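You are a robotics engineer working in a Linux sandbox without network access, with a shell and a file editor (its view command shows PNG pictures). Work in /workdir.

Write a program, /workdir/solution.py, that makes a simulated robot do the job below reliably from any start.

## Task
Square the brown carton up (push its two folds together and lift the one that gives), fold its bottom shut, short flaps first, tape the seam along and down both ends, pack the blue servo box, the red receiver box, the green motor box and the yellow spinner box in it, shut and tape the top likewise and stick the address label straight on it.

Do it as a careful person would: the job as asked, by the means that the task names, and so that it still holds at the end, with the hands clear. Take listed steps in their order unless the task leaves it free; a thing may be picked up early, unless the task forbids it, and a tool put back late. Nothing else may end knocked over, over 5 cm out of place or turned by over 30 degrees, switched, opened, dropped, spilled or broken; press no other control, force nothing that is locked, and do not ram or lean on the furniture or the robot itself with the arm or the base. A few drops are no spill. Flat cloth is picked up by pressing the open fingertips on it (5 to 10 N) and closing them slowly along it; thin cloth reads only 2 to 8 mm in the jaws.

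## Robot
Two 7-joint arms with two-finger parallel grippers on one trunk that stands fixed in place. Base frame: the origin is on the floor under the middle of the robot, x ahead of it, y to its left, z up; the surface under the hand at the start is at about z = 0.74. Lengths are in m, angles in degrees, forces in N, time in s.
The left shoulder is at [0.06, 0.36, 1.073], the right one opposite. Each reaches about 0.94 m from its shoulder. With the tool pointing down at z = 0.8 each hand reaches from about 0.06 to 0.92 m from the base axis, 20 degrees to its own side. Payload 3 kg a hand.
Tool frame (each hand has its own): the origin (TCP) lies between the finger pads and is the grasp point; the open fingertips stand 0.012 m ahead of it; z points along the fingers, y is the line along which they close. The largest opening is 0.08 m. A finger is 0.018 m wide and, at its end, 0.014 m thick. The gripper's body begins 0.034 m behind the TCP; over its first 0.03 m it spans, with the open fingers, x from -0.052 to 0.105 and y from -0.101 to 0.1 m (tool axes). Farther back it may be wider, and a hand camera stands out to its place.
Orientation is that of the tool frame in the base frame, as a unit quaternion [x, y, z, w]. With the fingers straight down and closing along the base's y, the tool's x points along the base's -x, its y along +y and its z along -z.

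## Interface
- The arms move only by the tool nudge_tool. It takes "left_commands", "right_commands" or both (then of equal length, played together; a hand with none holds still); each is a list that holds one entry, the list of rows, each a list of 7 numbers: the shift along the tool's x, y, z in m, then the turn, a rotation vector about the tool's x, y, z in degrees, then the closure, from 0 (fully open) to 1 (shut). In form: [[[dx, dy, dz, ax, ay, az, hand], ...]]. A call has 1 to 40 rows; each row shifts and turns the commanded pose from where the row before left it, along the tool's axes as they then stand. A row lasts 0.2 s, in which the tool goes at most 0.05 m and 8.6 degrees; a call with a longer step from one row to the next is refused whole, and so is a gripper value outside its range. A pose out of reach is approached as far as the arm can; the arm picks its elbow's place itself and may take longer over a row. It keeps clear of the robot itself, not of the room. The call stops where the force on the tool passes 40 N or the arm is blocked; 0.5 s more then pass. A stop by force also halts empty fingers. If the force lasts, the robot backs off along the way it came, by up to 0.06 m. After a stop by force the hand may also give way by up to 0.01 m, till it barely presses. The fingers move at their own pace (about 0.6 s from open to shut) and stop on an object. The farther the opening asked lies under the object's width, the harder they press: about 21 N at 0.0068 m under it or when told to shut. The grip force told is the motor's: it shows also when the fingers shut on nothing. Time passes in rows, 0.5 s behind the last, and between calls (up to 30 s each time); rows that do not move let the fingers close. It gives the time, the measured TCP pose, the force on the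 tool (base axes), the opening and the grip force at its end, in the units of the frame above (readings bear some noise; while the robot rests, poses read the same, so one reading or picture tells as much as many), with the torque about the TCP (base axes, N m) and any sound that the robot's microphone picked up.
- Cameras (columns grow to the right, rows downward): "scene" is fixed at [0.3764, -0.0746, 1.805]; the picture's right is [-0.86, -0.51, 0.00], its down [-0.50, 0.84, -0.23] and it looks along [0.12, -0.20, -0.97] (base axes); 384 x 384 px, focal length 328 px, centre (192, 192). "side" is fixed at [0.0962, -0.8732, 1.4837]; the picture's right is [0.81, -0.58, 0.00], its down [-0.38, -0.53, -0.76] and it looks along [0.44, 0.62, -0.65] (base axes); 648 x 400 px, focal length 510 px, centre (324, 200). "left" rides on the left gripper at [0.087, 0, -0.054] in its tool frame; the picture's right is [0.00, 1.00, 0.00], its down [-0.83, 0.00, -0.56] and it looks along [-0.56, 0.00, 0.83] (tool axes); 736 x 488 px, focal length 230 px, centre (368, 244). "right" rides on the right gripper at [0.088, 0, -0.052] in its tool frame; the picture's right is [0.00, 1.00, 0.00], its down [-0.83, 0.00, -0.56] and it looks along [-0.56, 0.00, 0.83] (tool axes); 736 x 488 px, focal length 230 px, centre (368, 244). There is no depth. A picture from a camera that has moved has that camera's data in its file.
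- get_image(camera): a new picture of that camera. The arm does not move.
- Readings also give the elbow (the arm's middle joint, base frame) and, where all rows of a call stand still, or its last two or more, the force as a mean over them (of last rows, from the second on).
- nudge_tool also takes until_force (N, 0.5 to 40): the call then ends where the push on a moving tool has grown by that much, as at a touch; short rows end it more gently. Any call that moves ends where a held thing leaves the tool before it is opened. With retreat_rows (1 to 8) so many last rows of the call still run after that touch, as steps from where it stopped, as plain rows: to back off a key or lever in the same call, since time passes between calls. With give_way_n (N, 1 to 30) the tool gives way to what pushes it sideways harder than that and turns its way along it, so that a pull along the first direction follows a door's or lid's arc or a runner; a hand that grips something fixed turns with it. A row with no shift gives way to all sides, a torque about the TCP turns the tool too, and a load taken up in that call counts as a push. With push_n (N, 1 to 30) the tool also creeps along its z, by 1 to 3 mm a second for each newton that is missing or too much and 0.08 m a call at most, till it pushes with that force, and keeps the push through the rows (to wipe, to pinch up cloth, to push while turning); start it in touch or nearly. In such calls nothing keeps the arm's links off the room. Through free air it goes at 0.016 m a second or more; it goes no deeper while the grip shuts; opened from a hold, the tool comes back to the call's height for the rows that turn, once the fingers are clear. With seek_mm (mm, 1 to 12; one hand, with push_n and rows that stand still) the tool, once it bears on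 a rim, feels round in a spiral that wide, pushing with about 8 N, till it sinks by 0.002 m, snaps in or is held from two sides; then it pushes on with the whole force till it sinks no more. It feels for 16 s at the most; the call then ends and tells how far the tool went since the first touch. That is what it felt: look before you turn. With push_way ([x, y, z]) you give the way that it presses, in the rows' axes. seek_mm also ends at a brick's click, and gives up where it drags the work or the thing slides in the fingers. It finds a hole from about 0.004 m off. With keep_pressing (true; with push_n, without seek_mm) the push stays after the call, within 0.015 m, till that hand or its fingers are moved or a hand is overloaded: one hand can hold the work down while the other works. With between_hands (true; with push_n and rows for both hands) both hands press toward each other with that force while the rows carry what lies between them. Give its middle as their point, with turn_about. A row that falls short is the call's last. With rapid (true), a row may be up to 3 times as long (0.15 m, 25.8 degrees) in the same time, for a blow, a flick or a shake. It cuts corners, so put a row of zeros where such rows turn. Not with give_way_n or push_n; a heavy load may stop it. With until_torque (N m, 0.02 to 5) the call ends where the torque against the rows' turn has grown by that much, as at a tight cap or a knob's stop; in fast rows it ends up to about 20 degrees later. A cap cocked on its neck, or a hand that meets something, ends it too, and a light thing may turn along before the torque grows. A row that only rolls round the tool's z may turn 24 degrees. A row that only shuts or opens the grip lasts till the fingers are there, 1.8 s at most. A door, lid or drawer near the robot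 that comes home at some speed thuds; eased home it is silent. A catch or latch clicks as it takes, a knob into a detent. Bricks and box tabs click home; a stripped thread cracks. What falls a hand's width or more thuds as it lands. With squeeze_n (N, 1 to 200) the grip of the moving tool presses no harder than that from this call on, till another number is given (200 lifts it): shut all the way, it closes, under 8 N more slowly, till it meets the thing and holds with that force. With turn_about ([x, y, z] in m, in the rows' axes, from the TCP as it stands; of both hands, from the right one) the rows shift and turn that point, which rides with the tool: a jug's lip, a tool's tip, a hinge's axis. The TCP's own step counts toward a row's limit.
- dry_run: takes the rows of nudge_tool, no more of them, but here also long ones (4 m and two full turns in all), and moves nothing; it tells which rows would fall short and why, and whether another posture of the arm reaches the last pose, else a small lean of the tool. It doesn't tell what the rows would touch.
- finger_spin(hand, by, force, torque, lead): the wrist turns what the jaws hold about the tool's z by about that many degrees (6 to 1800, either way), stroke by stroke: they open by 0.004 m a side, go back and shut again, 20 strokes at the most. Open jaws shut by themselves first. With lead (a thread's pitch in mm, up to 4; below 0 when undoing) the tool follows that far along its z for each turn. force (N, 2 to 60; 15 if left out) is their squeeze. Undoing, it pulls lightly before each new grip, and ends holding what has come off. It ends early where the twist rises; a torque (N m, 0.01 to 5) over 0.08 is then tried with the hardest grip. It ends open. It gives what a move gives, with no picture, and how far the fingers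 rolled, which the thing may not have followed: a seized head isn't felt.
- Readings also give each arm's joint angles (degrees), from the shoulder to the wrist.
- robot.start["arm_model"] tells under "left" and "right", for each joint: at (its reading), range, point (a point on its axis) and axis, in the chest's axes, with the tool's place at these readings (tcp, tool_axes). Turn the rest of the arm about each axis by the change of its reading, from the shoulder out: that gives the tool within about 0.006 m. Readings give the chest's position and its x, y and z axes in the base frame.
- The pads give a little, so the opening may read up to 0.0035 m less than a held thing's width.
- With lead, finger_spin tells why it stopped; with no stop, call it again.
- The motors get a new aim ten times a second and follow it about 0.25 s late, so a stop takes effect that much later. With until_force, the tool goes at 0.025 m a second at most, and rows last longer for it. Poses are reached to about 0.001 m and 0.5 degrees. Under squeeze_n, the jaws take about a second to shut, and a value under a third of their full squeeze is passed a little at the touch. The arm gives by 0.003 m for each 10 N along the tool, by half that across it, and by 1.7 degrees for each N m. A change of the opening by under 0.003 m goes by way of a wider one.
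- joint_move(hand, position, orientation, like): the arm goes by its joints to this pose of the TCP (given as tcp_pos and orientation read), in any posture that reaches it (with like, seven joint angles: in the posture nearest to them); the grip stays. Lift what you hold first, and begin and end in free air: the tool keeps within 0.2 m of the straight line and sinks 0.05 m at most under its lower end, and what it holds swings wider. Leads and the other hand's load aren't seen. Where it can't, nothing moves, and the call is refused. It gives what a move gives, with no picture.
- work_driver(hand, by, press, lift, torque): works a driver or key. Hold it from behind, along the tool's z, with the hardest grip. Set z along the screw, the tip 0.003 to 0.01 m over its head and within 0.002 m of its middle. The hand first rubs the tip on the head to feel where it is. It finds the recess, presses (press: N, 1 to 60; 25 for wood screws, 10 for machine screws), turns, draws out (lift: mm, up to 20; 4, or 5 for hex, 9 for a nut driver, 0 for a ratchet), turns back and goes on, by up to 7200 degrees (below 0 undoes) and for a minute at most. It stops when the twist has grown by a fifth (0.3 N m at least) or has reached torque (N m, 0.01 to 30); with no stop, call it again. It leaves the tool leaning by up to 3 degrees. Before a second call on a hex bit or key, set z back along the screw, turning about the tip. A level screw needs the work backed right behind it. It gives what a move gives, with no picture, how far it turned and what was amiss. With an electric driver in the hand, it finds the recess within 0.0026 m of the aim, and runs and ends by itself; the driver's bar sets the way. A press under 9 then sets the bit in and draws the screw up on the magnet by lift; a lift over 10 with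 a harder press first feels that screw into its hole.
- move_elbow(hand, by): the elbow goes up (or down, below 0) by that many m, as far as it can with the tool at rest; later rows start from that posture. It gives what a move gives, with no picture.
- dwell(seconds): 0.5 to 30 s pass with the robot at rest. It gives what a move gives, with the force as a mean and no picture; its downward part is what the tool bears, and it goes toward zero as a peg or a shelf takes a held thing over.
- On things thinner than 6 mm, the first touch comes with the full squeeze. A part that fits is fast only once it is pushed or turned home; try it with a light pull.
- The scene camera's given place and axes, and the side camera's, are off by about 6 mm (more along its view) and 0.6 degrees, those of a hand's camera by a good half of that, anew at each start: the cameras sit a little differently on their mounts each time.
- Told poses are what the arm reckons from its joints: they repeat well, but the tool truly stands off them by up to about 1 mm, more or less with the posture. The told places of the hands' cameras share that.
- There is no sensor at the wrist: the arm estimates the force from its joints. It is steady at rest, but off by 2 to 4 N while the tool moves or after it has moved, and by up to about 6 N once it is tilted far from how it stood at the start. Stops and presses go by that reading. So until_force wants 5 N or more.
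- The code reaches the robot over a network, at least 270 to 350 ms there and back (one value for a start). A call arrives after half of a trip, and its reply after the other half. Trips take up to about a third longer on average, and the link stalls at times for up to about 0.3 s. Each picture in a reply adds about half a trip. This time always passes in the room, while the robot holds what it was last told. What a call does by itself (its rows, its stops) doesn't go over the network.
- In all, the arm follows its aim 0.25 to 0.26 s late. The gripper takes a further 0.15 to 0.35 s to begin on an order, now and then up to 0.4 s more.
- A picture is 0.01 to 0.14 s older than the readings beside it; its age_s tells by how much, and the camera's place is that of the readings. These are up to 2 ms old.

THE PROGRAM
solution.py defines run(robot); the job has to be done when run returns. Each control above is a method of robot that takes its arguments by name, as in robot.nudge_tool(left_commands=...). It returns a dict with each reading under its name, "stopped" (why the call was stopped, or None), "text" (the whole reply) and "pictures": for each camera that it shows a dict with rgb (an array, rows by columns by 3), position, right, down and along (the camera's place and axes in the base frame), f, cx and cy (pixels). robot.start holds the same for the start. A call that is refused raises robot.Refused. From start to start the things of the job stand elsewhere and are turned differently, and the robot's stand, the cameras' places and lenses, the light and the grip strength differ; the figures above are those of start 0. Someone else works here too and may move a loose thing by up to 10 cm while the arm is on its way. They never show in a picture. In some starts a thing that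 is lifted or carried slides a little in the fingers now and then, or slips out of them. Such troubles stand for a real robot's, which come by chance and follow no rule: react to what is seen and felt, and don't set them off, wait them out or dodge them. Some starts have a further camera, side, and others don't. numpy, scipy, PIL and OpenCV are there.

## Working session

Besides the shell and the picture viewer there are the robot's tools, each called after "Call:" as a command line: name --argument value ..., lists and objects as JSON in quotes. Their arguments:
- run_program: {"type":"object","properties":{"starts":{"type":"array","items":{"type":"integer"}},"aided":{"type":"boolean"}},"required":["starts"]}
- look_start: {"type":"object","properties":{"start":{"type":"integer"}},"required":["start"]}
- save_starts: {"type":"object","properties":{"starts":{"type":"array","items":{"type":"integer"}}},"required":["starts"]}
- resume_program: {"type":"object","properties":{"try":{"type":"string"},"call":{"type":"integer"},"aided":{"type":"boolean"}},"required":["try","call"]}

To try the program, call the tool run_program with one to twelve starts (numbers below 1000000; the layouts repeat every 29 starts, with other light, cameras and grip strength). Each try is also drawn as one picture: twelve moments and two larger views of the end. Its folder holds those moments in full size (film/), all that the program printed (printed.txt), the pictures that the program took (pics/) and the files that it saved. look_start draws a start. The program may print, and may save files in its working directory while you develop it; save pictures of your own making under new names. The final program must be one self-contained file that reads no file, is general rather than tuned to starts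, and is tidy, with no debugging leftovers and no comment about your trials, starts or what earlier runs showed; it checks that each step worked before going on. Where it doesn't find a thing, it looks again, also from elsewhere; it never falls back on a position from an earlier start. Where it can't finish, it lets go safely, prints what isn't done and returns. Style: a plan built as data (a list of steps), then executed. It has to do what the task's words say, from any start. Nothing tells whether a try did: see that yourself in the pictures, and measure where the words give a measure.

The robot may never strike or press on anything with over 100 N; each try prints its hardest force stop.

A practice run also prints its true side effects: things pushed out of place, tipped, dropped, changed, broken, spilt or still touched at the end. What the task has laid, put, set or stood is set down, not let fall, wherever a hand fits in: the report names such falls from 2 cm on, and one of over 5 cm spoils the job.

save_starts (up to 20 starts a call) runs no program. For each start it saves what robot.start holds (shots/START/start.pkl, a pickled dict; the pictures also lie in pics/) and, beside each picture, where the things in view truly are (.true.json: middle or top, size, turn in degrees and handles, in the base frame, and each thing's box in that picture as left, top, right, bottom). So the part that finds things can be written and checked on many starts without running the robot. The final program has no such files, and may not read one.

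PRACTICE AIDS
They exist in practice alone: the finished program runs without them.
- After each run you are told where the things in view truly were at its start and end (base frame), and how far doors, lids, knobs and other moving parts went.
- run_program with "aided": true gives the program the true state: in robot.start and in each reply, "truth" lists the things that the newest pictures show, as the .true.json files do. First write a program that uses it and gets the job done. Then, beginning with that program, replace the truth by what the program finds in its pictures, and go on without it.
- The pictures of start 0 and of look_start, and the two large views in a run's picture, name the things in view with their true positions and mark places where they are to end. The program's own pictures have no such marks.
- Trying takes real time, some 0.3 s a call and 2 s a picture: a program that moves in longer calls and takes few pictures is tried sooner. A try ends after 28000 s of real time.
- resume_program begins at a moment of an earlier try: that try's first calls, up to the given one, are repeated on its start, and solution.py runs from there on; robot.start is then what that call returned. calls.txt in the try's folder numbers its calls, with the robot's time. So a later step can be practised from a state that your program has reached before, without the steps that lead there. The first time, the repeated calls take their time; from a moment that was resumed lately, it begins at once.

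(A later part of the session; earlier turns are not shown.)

```bash
cd /workdir; sed -n 96,325p src/p6_job.py; sed -n 553,690p src/p6_job.py; sed -n 750,830p src/p6_job.py; cat src/p7_run.py
```

```text
class Job:
    def __init__(self, robot):
        self.arms = Arms(robot)
        self.eyes = Eyes(robot, self.arms)
        self.stages, self.sites, self.packed = stages(), {}, {}
        self.bench = self.carton = self.doubted = self.sought = self.gun_home = None
        self.laden, self.put_down = (), None
        self.crease_heights = itertools.cycle(CREASE_HEIGHTS)

    # ---- getting about, and looking

    def ceiling(self):
        """The height at which a hand passes over everything."""
        return max(TABLE + 0.115, np.vstack(self.carton.pieces())[:, 2].max() + 0.03) if self.carton else TABLE + 0.16

    def reach(self, site, left=None, right=None, opening=0.0):
        """Take the empty hands over everything to poses of a site's frame. A hand without a pose gets out of the way."""
        poses = {hand: pose for hand, pose in zip(HANDS, (left, right)) if pose and hand not in self.laden}
        self.arms.opening.update({hand: width for hand, width in zip(HANDS, np.broadcast_to(opening, 2)) if hand in poses})
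        self.arms.travel(self.ceiling() + 0.1 * bool(self.laden), **{**PARK, **dict(zip(poses, placed(site, poses.values())))})
        self.arms.settle()

    def park(self, *hands, posture=None):
        """Take empty hands to where they wait, and undo what their arms have wound up."""
        for hand in hands:
            with contextlib.suppress(OutOfReach):
                self.arms.travel(self.ceiling() + 0.06, **{hand: PARK[hand]}, tries=1)
            self.arms.take_posture(hand, PARK[hand], posture or POSTURE[hand])

    def look_from(self, **views):
        self.reach((0, 0, 0), **{hand: within_reach(hand, pose) for hand, pose in views.items()}, opening=0.08)
        return self.eyes.look(*(hand for hand in views if hand not in self.laden))

    def look_over(self, site, height, aside=0.13):
        """Two pictures of a place, by the nearer hand."""
        hand = "left" if site[1] > -0.22 else "right"
        views = placed((*site[:2], 0), [facing(-aside, y, height, TABLE) for y in (-0.05, 0.05)])
        return [picture for pose in views for picture in self.look_from(**{hand: pose})]

    def hidden(self, pictures, *things):
        for picture, thing in itertools.product(pictures, things):
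            picture.hide(thing.pieces())
        return pictures

    def locate(self, name, pictures, finder, *hiding, enough=0.5, otherwise=None):
        """Find a thing in the pictures, and look closer if they leave a doubt."""
        thing, support = finder(self.hidden(pictures, *hiding))
        if support < enough:
            closer = self.hidden(self.look_over(thing.site, max(self.ceiling() + 0.1, 1.0)), *hiding)
            thing, support = likeliest([(thing, min(support, 0.4)), finder(closer), finder(pictures + closer)])
        require(support > 0.35 or otherwise, f"the {name} isn't found")
        return thing if support > 0.35 else otherwise

    def take_stock(self):
        """Find everything that is still on the table."""
        pictures = self.eyes.survey(self.ceiling())
        bench = self.bench = self.bench or Bench(*table_edges(pictures), leaflet_foot(pictures))
        self.carton = self.carton or self.locate("carton", pictures, lambda seen: find_flat(seen, bench))
        tall = [self.carton] * (self.carton.middle is not None)
        bench.feeder = bench.feeder or self.locate("label", pictures, lambda seen: find_feeder(seen, bench), *tall)
        bench.gun = self.locate("tape gun", pictures, lambda seen: find_gun(seen, bench), *tall, otherwise=self.gun_home)
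        for name in BOXES:
            if name not in self.packed:
                self.locate_box(name, self.hidden(pictures, bench.gun))

    def locate_box(self, name, pictures):
        """A box stands on the table, unless it has fallen into the carton or onto something."""
        bench, (x, y, _) = self.bench, self.carton.site
        box, support = find_box(pictures, name, bench.area(), [TABLE])
        if support < 0.5 and self.carton.middle == ON_BOTTOM:
            bases = [FLOOR] + [other.base + other.size[2] for other in self.packed.values()]
            inside, more = find_box(self.look_over(self.carton.site, 1.04, 0.04), name, (x - 0.1, x + 0.1, y - 0.07, y + 0.07), bases)
            if more > max(support, 0.25):
                self.packed[name] = inside
                bench.boxes.pop(name, None)
                return
        strayed = name == self.sought or (name in bench.boxes and math.dist(box.site[:2], bench.boxes[name].site[:2]) > 0.012)
        if support < 0.5 or strayed:
            box = self.locate(f"{name} box", pictures, lambda seen: find_stray_box(seen, name, bench), bench.gun, enough=1.1)
        bench.boxes[name] = box

    def see_carton(self):
        """Look at the carton from two sides and take its site and angles from the pictures, which are given back."""
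        corners, pictures = np.vstack(self.carton.pieces()), []
        middle, top = (corners.min(axis=0) + corners.max(axis=0)) / 2, corners[:, 2].max()
        for x, y, above in SIDE_VIEWS:
            height, target = max(top, TABLE + 0.1) + above, max(top - 0.04, TABLE)
            pair = placed((*middle[:2], 0), [facing(x, y, height, target), facing(-x, -y, height, target)])
            pictures += self.look_from(**dict(zip(HANDS, pair)))
            carton, support = self.carton.seek(pictures)
            if support > 0.52 and len(pictures) > 1:
                break
        require(support > 0.4, "the carton isn't found")
        self.carton = carton
        return pictures

    def confirm_carton(self, *hands):
        """A last look from close by; gives the carton's site. A doubt that a full look has cleared isn't raised again."""
        carton, doubted = self.carton, self.doubted
        found, support = carton.fitted(self.eyes.look(*hands), carton.values(), 4, reaches=(20, 12, 8, 5, 4, 3))
        if support > 0.4 and gap(found.site, carton.site) < 0.019:
            return found.site
        self.doubted = carton.site
        require(doubted is not None and gap(doubted, carton.site) < 0.005, "the carton seems to have moved")
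        return carton.site

    # ---- the boxes

    def home_in(self, name, hand, kind, shape, site, pose_at, distances):
        """Bring a hand nearer to a thing in stages, with a look at each. Gives the thing's site."""
        for distance in distances:
            seen, support = fit(self.eyes.look(hand), kind, standing(lambda: shape), site, (0.006, 0.006, 5))
            require(support > 0.2 and gap(seen, site) < 0.016, f"the {name} isn't where it was")
            site = seen
            self.arms.go(hand, backed(pose_at(site), distance), **({"pace": 0.03} if distance else {"until_force": 10}))
        require(agree(self.arms.pose(hand), pose_at(site), 0.005, 6), f"the hand met something at the {name}")
        return site

    def pick(self, name, grasp):
        """Take a box up. Gives its corners in the tool's frame. A grasp that fails is remembered as a miss."""
        arms, box, hand = self.arms, self.bench.boxes[name], grasp.hand
        self.sought = name
        if strain(hand, *box.pose(grasp, grasp.askew)) > -0.02:  # At full stretch the wrist needs all its range.
            self.park(hand)
        self.bench.misses.append((hand, box.pose(grasp, grasp.askew)))
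        self.reach((0, 0, 0), **{hand: backed(box.pose(grasp, grasp.askew), 0.075)}, opening=box.opening(grasp))
        box.site = self.home_in(f"{name} box", hand, name, box_shape(box.size, box.base), box.site,
                                lambda site: Box(site, box.size, box.base).pose(grasp, grasp.askew), (0.03, 0))
        require(-0.0065 < arms.grip(hand, 0) - box.width(grasp) < 0.0035 + 0.0004 * abs(grasp.askew), f"the {name} box isn't gripped")
        self.bench.misses.pop()
        pose = arms.aim[hand]
        self.laden, self.put_down = (hand,), lambda: self.put_back(hand, pose)
        with contextlib.suppress(OutOfReach):
            arms.go(hand, moved(backed(pose, 0.04), Z * 0.005), pace=0.02)
        p, R = box.pose(grasp)
        return (box.corners() - p) @ R

    def bring(self, name, hand, pose):
        """Carry a box over everything to the hand's pose."""
        self.arms.travel(self.ceiling() + self.bench.boxes[name].size[2] - 0.004, **{hand: pose})
        require(self.arms.width(hand) > 0.01, f"the {name} box slipped out")

    def set_down(self, hand, pose):
        """Lower the box from over the pose till it stands, and let it go."""
        arms = self.arms
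        arms.go(hand, moved(pose, Z * 0.025), pace=0.025)
        arms.go(hand, moved(pose, Z * -0.002), until_force=8, pace=0.005)
        width = arms.width(hand)
        arms.grip(hand, min(width + 0.012, 0.08) if width > 0.01 else 0.06)
        self.laden, self.put_down = (), None
        arms.shift(hand, Z * 0.06, pace=0.015)

    def put_back(self, hand, pose):
        if self.arms.width(hand) > 0.01:
            self.arms.travel(self.ceiling() + 0.05, **{hand: moved(pose, Z * 0.04)})
            self.set_down(hand, pose)

    def put_aside(self, name, busy, carton):
        """Move a box out of the busy points, to where it can be taken from beside the carton's solids."""
        bench, box = self.bench, self.bench.boxes[name]
        grasp = bench.best_grasp(box, bench.solids(name) + self.carton.solids())
        there = bench.spot_for(name, grasp, busy, carton)
        pose = standing_on(self.pick(name, grasp), there.pose(grasp)[1], there)
        self.bring(name, grasp.hand, moved(pose, Z * 0.045))
        self.set_down(grasp.hand, pose)
        self.check_box(name, grasp.hand, there)
        bench.boxes[name] = there

    def check_box(self, name, hand, there):
        shape = box_shape(there.size, there.base)
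        site, support = fit(self.eyes.look(hand), name, standing(lambda: shape), there.site, (0.006, 0.006, 5))
        require(support > 0.22 and gap(site, there.site) < 0.035, f"the {name} box doesn't stand where it was put")
        there.site, self.sought = site, None

    def choose_sites(self):
        """Where to work. Gives the points that the work takes up."""
        self.sites = {name: stage.best_site(self.bench) for name, stage in self.stages.items() if name != "label"}
        lying, site = self.stages["lying"], self.carton.site
        if gap(site, self.sites["lying"]) < 0.012 or lying.cost(self.bench, site) < lying.cost(self.bench, self.sites["lying"]) + 0.03:
            self.sites["lying"] = site
        swept = [at(between_site, filled(tube_shape(2))) for between_site in self.bench.slide(site, self.sites["lying"])]
        return thinned(np.vstack([at(site, self.stages[name].points) for name, site in self.sites.items()] + swept))

    def make_room(self):
        """Put aside the boxes that are in the way of the work, or couldn't be got at beside the open carton."""
        if self.carton.angles[0] > 15:
            return
        bench, busy = self.bench, self.choose_sites()
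        carton = Carton(self.sites["top up"], ON_BOTTOM, (-45, -20, -75, -75)).solids()
        waiting = [name for name, box in bench.boxes.items() if clearance(busy, box.solids()) < ELBOW_ROOM
                   or bench.packing_grasp(box, bench.solids(name) + carton).shortfall > 0.004]
        while waiting:
            name = min(waiting, key=lambda n: bench.best_grasp(bench.boxes[n], bench.solids(n)).shortfall)
            waiting.remove(name)
            self.put_aside(name, busy, carton)

    def slot(self, box, grasp, side):
        """The box as it would stand at one side of the carton, on the floor or on a packed one; the hand's orientation."""
        offset = side * max(0.032, box.size[grasp.quarter % 2] / 2 + 0.004)
        site = beside(self.carton.site, 0, offset, -90 * (side + grasp.quarter))
        column = Box(site, (*box.size[:2], 0.2)).solids()
        tops = [other.base + other.size[2] for other in self.packed.values() if clearance(filled([other.corners()]), column) < -0.006]
        there = Box(site, box.size, max([FLOOR] + tops))
        return there, there.pose(grasp._replace(tilt=PACKING_TILTS[0]))[1]

    def pack(self, name):
        if name in self.packed:
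            return
        arms, bench, carton = self.arms, self.bench, self.carton.solids()
        if bench.packing_grasp(bench.boxes[name], bench.solids(name) + carton).shortfall > 0.005:
            self.put_aside(name, at(self.carton.site, self.stages["top up"].points), carton)
        box = bench.boxes[name]
        grasp = bench.packing_grasp(box, bench.solids(name) + carton)
        side, corners = min((1, -1), key=lambda side: self.slot(box, grasp, side)[0].base), self.pick(name, grasp)
        there, R = self.slot(box, grasp, side)
        self.bring(name, "right", (vec(*there.site[:2], 1.0), R))
        self.carton.site = self.confirm_carton("right")
        there, R = self.slot(box, grasp, side)
        pose = standing_on(corners, R, there)
        arms.go("right", moved(pose, Z * (0.92 - pose[0][2])))
        self.set_down("right", pose)
        arms.go("right", moved(pose, Z * (1.0 - pose[0][2])))
        self.check_box(name, "right", there)
        self.packed[name] = there
        del bench.boxes[name]

    # ---- the carton

    def slide_carton(self):
        """Draw the flat carton under two fingertips to the place where it is opened."""
    def grip_gun(self, *hold):
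        """Close the right hand on the gun's handle. A grasp that fails is remembered as a miss."""
        arms, gun = self.arms, self.bench.gun
        self.park("right", posture=GUN_POSTURE)
        self.bench.misses.append(("right", gun.grasp(*hold)))
        arms.opening["right"] = GUN_OPENING
        arms.travel(self.ceiling(), right=backed(gun.grasp(*hold), 0.16))
        self.bench.gun = Gun(self.home_in("tape gun", "right", "gun", gun_shape(*gun.lie), gun.site,
                                          lambda site: Gun(site, gun.lie).grasp(*hold), (0.06, 0)), gun.lie)
        width = 0.027 if None in hold else 0.031 if gun.quarter % 2 else 0.021
        require(abs(arms.grip("right", 0) - width) < 0.006, "the tape gun isn't gripped")
        self.bench.misses.pop()
        return self.bench.gun

    def take_gun(self, backward=0):
        """Its place is kept in mind till it lies there again."""
        gun = self.grip_gun(backward)
        self.gun_home = self.gun_home or gun
        self.laden, self.put_down = ("right",), lambda: self.lay_gun(gun, backward)

    def leave_gun(self, there):
        self.arms.grip("right", GUN_OPENING)
        self.bench.gun, self.laden, self.put_down = there, (), None
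        self.arms.go("right", backed(self.arms.aim["right"], 0.15), pace=0.015)

    def drag_gun(self, hold):
        """Draw a gun that is hemmed in out into the open."""
        self.grip_gun(*hold)
        way = self.bench.gun_drag(hold, self.carton.solids())
        require(not self.arms.go("right", *(gun.grasp(*hold) for gun in way), degrees=3, until_force=15), "the tape gun is caught")
        self.leave_gun(way[-1])

    def carry_gun(self, goal, load):
        arms = self.arms
        arms.go("right", *self.bench.gun_way(arms.aim["right"], goal, load, self.carton.solids()), pace=0.03, degrees=6)
        require(arms.width("right") > 0.01, "the tape gun slipped out")

    def lay_gun(self, there, backward=0):
        arms, pose = self.arms, there.grasp(backward)
        if arms.width("right") < 0.01:
            return
        self.carry_gun(moved(pose, Z * 0.03), there.load(backward))
        arms.go("right", pose, pace=0.005, until_force=10)
        require(arms.width("right") > 0.01, "the tape gun slipped out")
        self.gun_home = None if there is self.gun_home else self.gun_home
        self.leave_gun(there)

    def regrip_gun(self, backward):
        """Hang the gun in the left hand, which turns it, and take it again the proper way."""
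        arms, gun = self.arms, self.bench.gun
        twist = 90 + 90 * gun.quarter
        self.carry_gun(moved(hanging_gun(backward), Z * gun.out), gun.load(backward))
        arms.opening["left"] = 0.05
        arms.travel(HANDOVER[2] + 0.144, left=on_hanging_gun(90, 0.045))
        require(not arms.go("left", on_hanging_gun(90), until_force=8), "the left hand met the tape gun")
        require(arms.grip("left", 0) > 0.014, "the left hand missed the tape gun")
        self.laden, self.put_down = ("left",), lambda: self.lower("left")
        arms.grip("right", 0.07)
        arms.shift("right", Y * -0.085, pace=0.02)
        arms.move([on_hanging_gun(angle) for angle in np.linspace(90, twist, 13)],
                  [hanging_gun(angle, 0.085) for angle in np.linspace(backward, 0, 13)])
        require(not arms.go("right", hanging_gun(0), until_force=8), "the right hand met the tape gun")
        require(arms.grip("right", 0) > 0.014, "the tape gun slipped out")
        self.laden, self.put_down = ("right",), lambda: self.lay_gun(self.gun_home)
        arms.grip("left", 0.05)
        arms.shift("left", Z * 0.045, vec(0, 0.2, 0.045))

    def fetch_gun(self):
        """If the gun has slipped out of the hand, bring it back to its place."""
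        bench, gun, carton = self.bench, self.bench.gun, self.carton.solids()
        if not self.gun_home or (not gun.quarter and gap(gun.middle(), self.gun_home.middle()) < 0.025):
            return
        self.park("left")
        for _ in range(3):
            least, hold = bench.gun_hold(bench.gun, carton, gun.holds())
            if bench.gun_hold(bench.gun, carton)[0] > least + 0.003:
                self.drag_gun(hold)
        _, (backward,) = bench.gun_hold(bench.gun, carton)
        self.take_gun(backward)
        if backward or gun.quarter:
            self.regrip_gun(backward)
        self.lay_gun(self.gun_home)

    def hold_shut(self):
        """Shut the long flaps and leave the left hand on them. Gives the carton's site, which that may have changed."""
        arms, site, top = self.arms, self.carton.site, self.carton.top()
        self.shut_long_flaps(0.065)
        arms.shift("left", Z * 0.009)
        arms.opening["left"] = 0.024
        arms.move(left=placed(site, [over_seam(top, 0.007)]), pace=0.012)
        arms.move(left=placed(site, [over_seam(top, -0.005)]), pace=0.004)
        arms.shift("right", Z * 0.03)
        if self.carton.middle == ON_FLAPS:  # The left fingers have drawn the left wall along.
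            site = self.carton.site = beside(site, WIDTH * sin(self.carton.skew - PLAY), 0)
            self.carton.skew = PLAY
        self.carton.angles[:], arms.opening["right"] = 90, 0.08
        arms.travel(self.ceiling(), right=within_reach("right", placed(site, [facing(0.05, -0.22, top + 0.2, top - 0.04)])[0]))
        seen = self.confirm_carton("right")
        self.carton.site = seen if gap(seen, site) > 0.004 else site
        return self.carton.site

    def raise_gun(self, tries=3):
        """Bring the gun over the carton's far end. If it turns in the fingers on the way, take it anew."""
        self.take_gun()
        roller = Roller(self.arms, self.eyes, self.carton)
        self.carry_gun(roller.pose(LENGTH + 0.03, 0.045, 102), self.gun_home.load())
        if roller.see_slide() or tries == 1:
            return roller
        self.lay_gun(self.gun_home)
        return self.raise_gun(tries - 1)

    def tape(self, stage):
        """The left hand holds the flaps shut; the gun runs up the far end, along the seam and down the near end."""
        arms, top = self.arms, self.carton.top()
        if min(self.carton.angles[2:]) > 70 and self.is_taped():
            return
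        self.fetch_gun()
        self.shift_carton(stage)
        site = self.hold_shut()
        roller = self.raise_gun()
        roller.run(DOWN_FAR_END, 1)
        roller.dab()
        roller.run(OVER_FAR_END, 1)
        arms.move(left=placed(site, [over_seam(top, 0.045), moved(over_seam(top, 0.065), Y * 0.08)]), pace=0.02)
        arms.opening["left"] = 0
        arms.move(left=placed(site, [beside_seam(top, 0.05, 0.03), beside_seam(top, 0.01)]), pace=0.02)
        arms.move(left=placed(site, [beside_seam(top, -0.005)]), pace=0.005)
        roller.run(DOWN_NEAR_END, -1)
        arms.move(left=placed(site, [beside_seam(top, 0.03, 0.02), beside_seam(top, 0.15, 0.15)]), pace=0.02)
        self.lay_gun(self.gun_home)
        self.see_carton()
        require(self.is_taped(), "the tape doesn't cover the seam and both ends")

    def is_taped(self):
        views = zip(HANDS, placed(self.carton.site, at_ends(self.carton.top())))
        seam, *ends = tape_cover([self.look_from(**{hand: pose})[0] for hand, pose in views], self.carton)
        return seam > 0.9 and min(ends) > 0.75

    # ---- after a setback, and at the end

    def clear_hands(self):
        self.reach((0, 0, 0))

    def draw_off(self, hands):
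        arms = self.arms
        for hand in hands:
            if arms.opening[hand] == 0:
                arms.grip(hand, min(arms.width(hand) + 0.012, 0.08))
            with contextlib.suppress(OutOfReach):
                arms.go(hand, moved(backed(arms.aim[hand], 0.025), Z * 0.015), pace=0.01)
        self.park(*hands)

    def let_go(self):
        """Draw the hands off the work, and put down what they hold, unless it is the label."""
        laden = self.laden
        with contextlib.suppress(Trouble):
            self.arms.move(*([self.arms.aim[hand]] * 5 for hand in HANDS))
        self.draw_off([hand for hand in HANDS if hand not in laden])
        if self.put_down:
            self.put_down()
            self.laden, self.put_down = (), None
            self.draw_off(laden)

    def recover(self):
        """Let go, and look at everything anew."""
        self.let_go()
        if self.carton:
            self.see_carton()
        if self.carton and not self.laden:
            self.take_stock()


# After a setback, the work goes back by so many steps.
Step = namedtuple("Step", "name action arguments back", defaults=((), 0))

PLAN = [
    Step("find the things", Job.take_stock),
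    Step("make room", Job.make_room),
    Step("bring the flat carton into reach", Job.slide_carton, back=1),
    Step("push its folds together and lift the one that gives", Job.open_carton, back=2),
    Step("square it up", Job.square_up, back=3),
    Step("stand it bottom up", Job.stand_up),
    Step("fold the bottom's short flaps", Job.fold_bottom_short_flaps),
    Step("turn it lengthwise", Job.turn_lengthwise),
    Step("fold the bottom's long flaps", Job.fold_long_flaps),
    Step("tape the bottom", Job.tape, ["bottom up"]),
    Step("have the tape gun back in its place", Job.fetch_gun),
    Step("turn the carton over", Job.turn_over),
    Step("spread the top's long flaps", Job.spread_long_flaps),
    Step("spread the top's short flaps", Job.spread_short_flaps),
    Step("pack the blue servo box", Job.pack, ["blue"]),
    Step("pack the red receiver box", Job.pack, ["red"]),
    Step("pack the green motor box", Job.pack, ["green"]),
    Step("pack the yellow spinner box", Job.pack, ["yellow"]),
    Step("fold the top's short flaps", Job.fold_top_short_flaps),
    Step("fold the top's long flaps", Job.fold_long_flaps),
    Step("tape the top", Job.tape, ["top up"]),
    Step("take the label", Job.take_label),
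    Step("stick the label on", Job.stick_label),
    Step("press it on", Job.press_label),
    Step("leave the tape gun in its place", Job.fetch_gun),
    Step("clear the hands", Job.clear_hands),
]
ATTEMPTS = 7


def attempt(robot, name, action, *arguments):
    """Tells whether the action went through."""
    try:
        action(*arguments)
        return True
    except (Trouble, robot.Refused, ValueError, IndexError, cv2.error) as trouble:
        print(f"While trying to {name}: {trouble}")
        return False


def run(robot):
    job, index, settled, setbacks = Job(robot), 0, True, [0] * len(PLAN)
    while index < len(PLAN) and max(setbacks) < ATTEMPTS:
        step = PLAN[index]
        if not settled:
            settled = attempt(robot, "find the things again", job.recover)
            setbacks[index] += not settled
        elif attempt(robot, step.name, step.action, job, *step.arguments):
            index += 1
        else:
            setbacks[index] += 1
            index, settled = index - step.back, False
    if index < len(PLAN):
        attempt(robot, "let go", job.let_go)
        print("Not done: " + "; ".join(step.name for step in PLAN[index:]))
    else:
        print("The carton is packed, taped and labelled.")
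```

```bash
cd /workdir; sed -n '/^def strain/,$p' src/p1_base.py; cat runs/102_start214/printed.txt; cat runs/102_start228/printed.txt
```

```text
def strain(hand, p, R):
    """By how much poses lie beyond the arm's easy reach, or too near its shoulder."""
    length = stretch(hand, p, R)
    return np.maximum(length - LONGEST, SHORTEST - length)


def within_reach(hand, pose, slack=0.0):
    """The pose, drawn toward the shoulder as far as the arm needs."""
    back = unit((SHOULDER[hand] - pose[0] + 0.21 * pose[1][:, 2]) * (1, 1, 0))
    while slack < strain(hand, *pose) > strain(hand, *moved(pose, back * 0.005)):
        pose = moved(pose, back * 0.005)
    return pose


# ---------------------------------------------------------------- clearance

def block(low, high):
    return np.array(list(itertools.product(*zip(low, high))), float)


def lattice(low, high, pitch=0.022):
    return np.array(list(itertools.product(*(ramp(a, b, pitch) for a, b in zip(low, high)))))


def ring(radius, z, count=12):
    return np.array([(radius * cos(a), radius * sin(a), z) for a in np.arange(count) * 360 / count])


HAND_BODY = np.vstack([
    lattice((-0.017, -0.104, -0.1), (0.017, 0.104, -0.035), 0.035),
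    lattice((-0.032, -0.06, -0.1), (0.032, 0.06, -0.035), 0.04),
    lattice((-0.055, -0.016, -0.083), (-0.032, 0.016, -0.047), 0.04),
    [(x, y, z) for x, z in ((0.098, -0.048), (0.113, -0.071), (0.09, -0.086), (0.07, -0.06)) for y in (-0.014, 0.014)],
    ring(0.045, -0.11), ring(0.07, -0.15), ring(0.055, -0.2), ring(0.055, -0.26),
])


def hand_points(pose, opening=0.0):
    fingers = [(x, side * (opening / 2 + out), z) for x in (-0.009, 0.009) for side in (-1, 1)
               for out, z in ((0, 0.012), (0.015, 0.012), (0.02, -0.012), (0.026, -0.034))]
    return np.vstack([HAND_BODY, fingers]) @ pose[1].T + pose[0]


def under_wrist(hand, pose):
    """Points along the underside of the wrist, which juts out toward the shoulder."""
    joint, along = backed(pose, 0.2104)[0], pose[1][:, 2]
    toward = unit(np.cross(np.cross(along, SHOULDER[hand] - joint), along))
    return joint + np.outer((0.04, 0.088, 0.14), toward) - Z * 0.06


class Solid:
    """A block that things keep clear of."""

    def __init__(self, corners):
        edges = corners[[4, 2, 1]] - corners[0]
        self.middle, self.half = corners.mean(axis=0), np.linalg.norm(edges, axis=1) / 2
        self.axes = edges.T / (2 * self.half)

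    def distance(self, points):
        over = np.abs((points - self.middle) @ self.axes) - self.half
        return np.linalg.norm(np.maximum(over, 0), axis=-1) + np.minimum(over.max(axis=-1), 0)


def clearance(points, solids):
    """The least distance of a cloud of points, or of each in a stack of clouds, from the solids."""
    return np.min([solid.distance(points).min(axis=-1) for solid in solids], axis=0)


# ---------------------------------------------------------------- the arms

class Arms:
    """Moves the hands through poses given in the base frame."""

    def __init__(self, robot):
        self.robot, self.reading = robot, robot.start
        self.opening = {hand: robot.start[hand + "_width"] for hand in HANDS}
        self.aim = {hand: self.pose(hand) for hand in HANDS}

    def pose(self, hand):
        return vec(*self.reading[hand + "_tcp_pos"]), Rotation.from_quat(self.reading[hand + "_orientation"]).as_matrix()

    def force(self, hand):
        return vec(*self.reading[hand + "_contact_force"])

    def width(self, hand):
        return self.reading[hand + "_width"]

    def heard(self, sound):
        return any(line.startswith("heard") and sound in line for line in self.reading["text"].split("\n"))

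    def wait(self, seconds):
        self.reading = self.robot.dwell(seconds=seconds)

    def move(self, left=None, right=None, pace=0.04, degrees=8.0, **options):
        """Go through the poses, both hands in step. Tells whether a touch ended the move."""
        ways = {hand: [self.aim[hand], *way] for hand, way in zip(HANDS, (left, right)) if way}
        rows = {hand: [] for hand in ways}
        for legs in zip(*(zip(way, way[1:]) for way in ways.values())):
            turns = [between(a[1], b[1]) for a, b in legs]
            count = math.ceil(max(1, *(np.linalg.norm(b[0] - a[0]) / pace - 1e-6 for a, b in legs),
                                  *(math.degrees(np.linalg.norm(t)) / degrees - 1e-6 for t in turns)))
            for hand, (a, b), t in zip(ways, legs, turns):
                rows[hand] += [(a[0] + (b[0] - a[0]) * k, a[1] @ spin(t * k)) for k in np.arange(1, count + 1) / count]
        total = len(next(iter(rows.values())))
        size = math.ceil(total / math.ceil(total / 40))
        return any(self.play({hand: rows[hand][i:i + size] for hand in rows}, options) for i in range(0, total, size))

    def play(self, rows, options):
        commands = {}
        for hand, poses in rows.items():
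            closure = float(np.clip(1 - self.opening[hand] / 0.08, 0, 1))
            commands[hand + "_commands"] = [[
                [*map(float, a[1].T @ (b[0] - a[0])), *map(float, np.degrees(between(a[1], b[1]))), closure]
                for a, b in zip([self.aim[hand], *poses], poses)]]
        self.reading = self.robot.nudge_tool(**commands, **options)
        stop = self.reading["stopped"] or next((s for s in self.reading["text"].split("\n") if "out of reach" in s), None)
        if stop is None:
            self.aim.update({hand: poses[-1] for hand, poses in rows.items()})
            return False
        self.aim.update({hand: self.pose(hand) for hand in (HANDS if self.reading["stopped"] else rows)})
        if self.reading["stopped"]:
            require("until_force" in options, stop)
        elif not all(agree(self.aim[hand], poses[-1], 0.01, 5) for hand, poses in rows.items()):
            raise OutOfReach(stop)
        return bool(self.reading["stopped"])

    def pair(self, site, pairs, **options):
        """Move both hands through (left, right) poses of a site's frame."""
        return self.move(*(placed(site, way) for way in zip(*pairs)), **options)

    def go(self, hand, *poses, **options):
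        return self.move(**{hand: poses}, **options)

    def shift(self, hand, *shifts, **options):
        return self.go(hand, *(moved(self.aim[hand], s) for s in shifts), **options)

    def grip(self, hand, opening):
        self.opening[hand] = opening
        self.go(hand, self.aim[hand])
        return self.width(hand)

    def travel(self, ceiling, left=None, right=None, tries=3, **options):
        """Rise till the whole hand is over the ceiling, cross over, and sink to the pose."""
        ways = {}
        for hand, goal in zip(HANDS, (left, right)):
            if goal is not None:
                way = [moved(pose, Z * max(0.0, ceiling - hand_points(pose)[:, 2].min())) for pose in blend(hand, self.aim[hand], goal)]
                slacks = [0.012] + [0.0] * (len(way) - 2) + [0.012]
                ways[hand] = [within_reach(hand, pose, slack) for pose, slack in zip(way, slacks)] + [goal]
        try:
            self.move(**ways, **{"pace": 0.048, "degrees": 8.4, **options})
        except OutOfReach:
            if tries == 1:
                raise
            for hand in ways:
                self.bend_elbow(hand)
            self.travel(ceiling, left, right, tries - 1, **options)

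    def bend_elbow(self, hand):
        """An arm that has been stretched past straight gets back only by its joints."""
        joints = vec(*self.reading[hand + "_joint angles"])
        if joints[3] < 25:
            joints[[1, 3]] += vec(-0.6, 1) * (65 - joints[3])
            self.take_posture(hand, within_reach(hand, moved(self.aim[hand], Z * 0.08), -0.005), joints.tolist())

    def take_posture(self, hand, pose, joints):
        """In free air: go to the pose in the posture nearest to these joint angles."""
        self.reading = self.robot.joint_move(hand=hand, position=pose[0].tolist(), like=list(joints),
                                             orientation=Rotation.from_matrix(pose[1]).as_quat().tolist())
        self.aim[hand] = self.pose(hand) if self.reading["stopped"] else pose
        require(not self.reading["stopped"], self.reading["stopped"])

    def settle(self):
        """With empty hands at rest: draw the sum of all the rows toward the measured poses."""
        for hand in HANDS:
            (p, R), (measured, axes) = self.aim[hand], self.pose(hand)
            self.aim[hand] = (p + measured) / 2, R @ spin(between(R, axes) / 2)
While trying to pack the yellow spinner box: stopped in row 14 (right hand): the held thing left the tool; the commanded pose is now the measured one
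While trying to tape the top: stopped in row 20 (right hand): the held thing left the tool; the commanded pose is now the measured one
While trying to tape the top: right hand out of reach, approached as far as the arm can: row 12 (row 12: the arm is stretched; short by 0.006 m and 0.0 degrees)
While trying to tape the top: right hand out of reach, approached as far as the arm can: row 12 (row 12: the arm is stretched; short by 0.011 m and 0.0 degrees)
While trying to tape the top: right hand out of reach, approached as far as the arm can: row 12 (row 12: the arm is stretched; short by 0.006 m and 0.0 degrees)
While trying to tape the top: right hand out of reach, approached as far as the arm can: row 12 (row 12: the arm is stretched; short by 0.008 m and 0.0 degrees)
While trying to tape the top: right hand out of reach, approached as far as the arm can: row 12 (row 12: the arm is stretched; short by 0.026 m and 0.0 degrees)
While trying to tape the top: right hand out of reach, approached as far as the arm can: row 12 (row 12: the arm is stretched; short by 0.013 m and 0.0 degrees)
Not done: tape the top; take the label; stick the label on; press it on; leave the tape gun in its place; clear the hands
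While trying to make room: left hand out of reach, approached as far as the arm can: row 1 (row 1: joint 7 at its end (1 is at the shoulder); short by 0.014 m and 0.0 degrees)
The carton is packed, taped and labelled.
```

```bash
cd /workdir; ls runs/102_start214; sed -n '410,475p' runs/102_start214/calls.txt | cut -c1-260; cat /tmp/w/t195.py | head -40; cat /tmp/w/c
```

```text
calls.txt
film
film.png
pics
printed.txt
solution.py
410 1039.8 s get_image
411 1041.7 s nudge_tool
412 1042.1 s get_image
413 1045.5 s nudge_tool
414 1047.9 s nudge_tool
415 1048.2 s get_image
416 1053.9 s nudge_tool
417 1058.7 s nudge_tool
418 1060.6 s nudge_tool
419 1062.2 s nudge_tool
420 1067.7 s nudge_tool
421 1069.7 s joint_move
422 1071.2 s nudge_tool
423 1073.7 s nudge_tool
424 1079.7 s nudge_tool
425 1081.3 s joint_move
426 1087.5 s nudge_tool
427 1087.9 s get_image
428 1088.4 s get_image
429 1094.1 s nudge_tool
430 1094.4 s get_image
431 1095.0 s get_image
432 1098.5 s nudge_tool
433 1098.8 s get_image
434 1099.3 s get_image
435 1102.8 s nudge_tool
436 1103.2 s get_image
437 1103.7 s get_image
438 1107.2 s nudge_tool
439 1107.5 s get_image
440 1108.0 s get_image
441 1114.8 s nudge_tool
442 1115.2 s get_image
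443 1118.7 s nudge_tool
444 1119.0 s get_image
445 1125.0 s nudge_tool
446 1126.3 s joint_move
447 1129.7 s nudge_tool
448 1131.2 s joint_move
449 1136.7 s nudge_tool
450 1138.8 s joint_move
451 1142.3 s nudge_tool
452 1146.2 s nudge_tool
453 1148.0 s nudge_tool
454 1149.7 s nudge_tool
455 1151.6 s nudge_tool
456 1154.9 s nudge_tool
457 1156.0 s joint_move
458 1161.2 s nudge_tool
459 1162.8 s joint_move
460 1168.5 s nudge_tool
461 1168.8 s get_image
462 1169.4 s get_image
463 1175.1 s nudge_tool
464 1175.4 s get_image
465 1175.9 s get_image
466 1179.4 s nudge_tool
467 1179.8 s get_image
468 1180.3 s get_image
469 1183.9 s nudge_tool
470 1184.3 s get_image
471 1184.9 s get_image
472 1188.5 s nudge_tool
473 1188.8 s get_image
474 1189.4 s get_image
475 1196.5 s nudge_tool
from ld import *
import json
D=pickle.load(open('/workdir/runs/099_start195/shots.pkl','rb'))
def pic(n,run='098_start195',w=0.08):
    import glob
    f=glob.glob(f'/workdir/runs/{run}/pics/{n:03d}_*.png')[0]; h=f.split('_')[-1][:-4]
    sh=json.load(open(f[:-4]+'.json')); sh['rgb']=cv2.imread(f)[...,::-1]
    p=Picture(h,sh,w,D['mounts'][h]); p.balance(D['casts'][h]); return p
if __name__=='__main__':
    import glob
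    print(' '.join(os.path.basename(f)[:-4] for f in sorted(glob.glob('/workdir/runs/098_start195/pics/*.png'))[50:130]))
    c=Carton((0.5,-0.21,-14),None,[2])
    for pair in [(54,55),(74,75),(92,93),(103,104),(119,120),(136,137),(151,152),(164,165)]:
        c,q=c.seek([pic(n) for n in pair]); print(pair,c.site,c.angles,round(q,2))
#!/bin/bash
# c RUN START NTH BEFORE AFTER [width]
f=/workdir/runs/$1_start$2/log.txt; n=$(grep -n "TROUBLE" $f | sed -n "$3p" | cut -d: -f1); sed -n "$((n-$4)),$((n+$5))p" $f | sed -E 's/ \(the readings.*measured one//; s/; the commanded pose.*(one|got)//' | { [ -n "$Q" ] && cat || sed -E 's/ q[-0-9,]{15,}//g'; } | cut -c1-${6:-230}; echo
```

```bash
cd /workdir; sed -n '20,80p' runs/102_start228/calls.txt | cut -c1-260; ls runs/102_start228/pics | head -80; ls runs/102_start228/film
```

```text
20 49.9 s nudge_tool
21 50.9 s nudge_tool
22 52.9 s nudge_tool
23 54.4 s nudge_tool
24 56.0 s nudge_tool
25 56.3 s get_image
26 62.0 s nudge_tool
27 63.2 s joint_move
28 68.6 s nudge_tool
29 69.0 s get_image
30 71.1 s nudge_tool
31 71.5 s get_image
32 73.1 s nudge_tool
33 75.7 s nudge_tool
34 77.3 s nudge_tool
35 78.9 s nudge_tool
36 84.6 s nudge_tool
37 90.5 s joint_move
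38 93.7 s nudge_tool
39 95.2 s joint_move
40 101.0 s nudge_tool
41 101.4 s get_image
42 101.9 s get_image
43 107.3 s nudge_tool
44 107.6 s get_image
45 108.2 s get_image
46 111.6 s nudge_tool
47 111.9 s get_image
48 112.4 s get_image
49 115.8 s nudge_tool
50 116.2 s get_image
51 116.7 s get_image
52 120.1 s nudge_tool
53 120.4 s get_image
54 120.9 s get_image
55 133.5 s nudge_tool
56 133.9 s get_image
57 137.3 s nudge_tool
58 137.6 s get_image
59 160.2 s nudge_tool
60 161.4 s joint_move
61 166.8 s nudge_tool
62 167.1 s get_image
63 168.5 s nudge_tool
64 168.8 s get_image
65 171.0 s nudge_tool
66 172.9 s nudge_tool
67 174.5 s nudge_tool
68 178.1 s nudge_tool
69 179.1 s nudge_tool
70 181.2 s nudge_tool
71 182.4 s nudge_tool
72 184.0 s nudge_tool
73 184.3 s get_image
74 189.7 s nudge_tool
75 190.1 s get_image
76 190.6 s get_image
77 196.2 s nudge_tool
78 196.6 s get_image
79 198.0 s nudge_tool
80 199.8 s nudge_tool
000_left.json
000_left.png
000_right.json
000_right.png
000_scene.json
000_scene.png
000_side.json
000_side.png
002_left.json
002_left.png
003_right.json
003_right.png
006_left.json
006_left.png
007_right.json
007_right.png
009_left.json
009_left.png
010_right.json
010_right.png
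013_left.json
013_left.png
014_right.json
014_right.png
017_right.json
017_right.png
019_right.json
019_right.png
031_right.json
031_right.png
037_left.json
037_left.png
039_left.json
039_left.png
053_left.json
053_left.png
054_right.json
054_right.png
057_left.json
057_left.png
058_right.json
058_right.png
060_left.json
060_left.png
061_right.json
061_right.png
064_left.json
064_left.png
065_right.json
065_right.png
067_left.json
067_left.png
068_right.json
068_right.png
071_left.json
071_left.png
073_left.json
073_left.png
078_left.json
078_left.png
080_left.json
080_left.png
091_left.json
091_left.png
094_left.json
094_left.png
095_right.json
095_right.png
097_right.json
097_right.png
105_left.json
105_left.png
106_right.json
106_right.png
109_left.json
109_left.png
110_right.json
110_right.png
121_left.json
121_left.png
00_0s.png
01_56s.png
02_85s.png
03_160s.png
04_226s.png
05_290s.png
06_416s.png
07_522s.png
08_716s.png
09_980s.png
10_1088s.png
11_1222s.png
```

```bash
cd /workdir; cat /tmp/w/m3.py; R=runs/102_start228/pics; python3 /tmp/w/m3.py 3 0.8 $R/037_left.png $R/039_left.png $R/071_left.png $R/073_left.png $R/078_left.png $R/080_left.png $R/091_left.png runs/102_start228/film/03_160s.png runs/102_start228/film/04_226s.png; cp /tmp/w/o.png /tmp/w/a.png; ls runs/102_start214/pics | grep png | sed -n '95,135p' | tr '\n' ' '
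```

```text
import sys,cv2,numpy as np
cols=int(sys.argv[1]); sc=float(sys.argv[2]); ims=[]
for a in sys.argv[3:]:
    im=cv2.imread(a); im=cv2.resize(im,(int(736*sc),int(488*sc)),interpolation=cv2.INTER_AREA) if im.shape[1]==736 else cv2.resize(im,(int(488*sc*im.shape[1]/im.shape[0]),int(488*sc)),interpolation=cv2.INTER_CUBIC)
    pad=np.zeros((int(488*sc),int(736*sc),3),np.uint8); w=min(im.shape[1],pad.shape[1]); pad[:,:w]=im[:,:w]
    cv2.putText(pad,a.split('start')[-1].replace('/pics','').replace('/film',''),(5,18),0,0.6,(255,0,255),2); ims.append(pad)
while len(ims)%cols: ims.append(ims[0]*0)
cv2.imwrite('/tmp/w/o.png',np.vstack([np.hstack(ims[i:i+cols]) for i in range(0,len(ims),cols)]))
328_right.png 334_right.png 341_right.png 343_right.png 345_right.png 350_right.png 358_right.png 360_right.png 362_right.png 377_left.png 378_right.png 380_left.png 381_right.png 383_left.png 384_right.png 386_left.png 387_right.png 389_left.png 390_right.png 392_right.png 394_right.png 399_right.png 401_right.png 406_right.png 413_right.png 415_left.png 416_right.png 418_left.png 434_left.png 435_right.png 437_left.png 438_right.png 444_left.png 445_right.png 447_left.png 448_right.png 456_right.png 460_right.png 462_right.png 465_right.png 478_left.png 
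```

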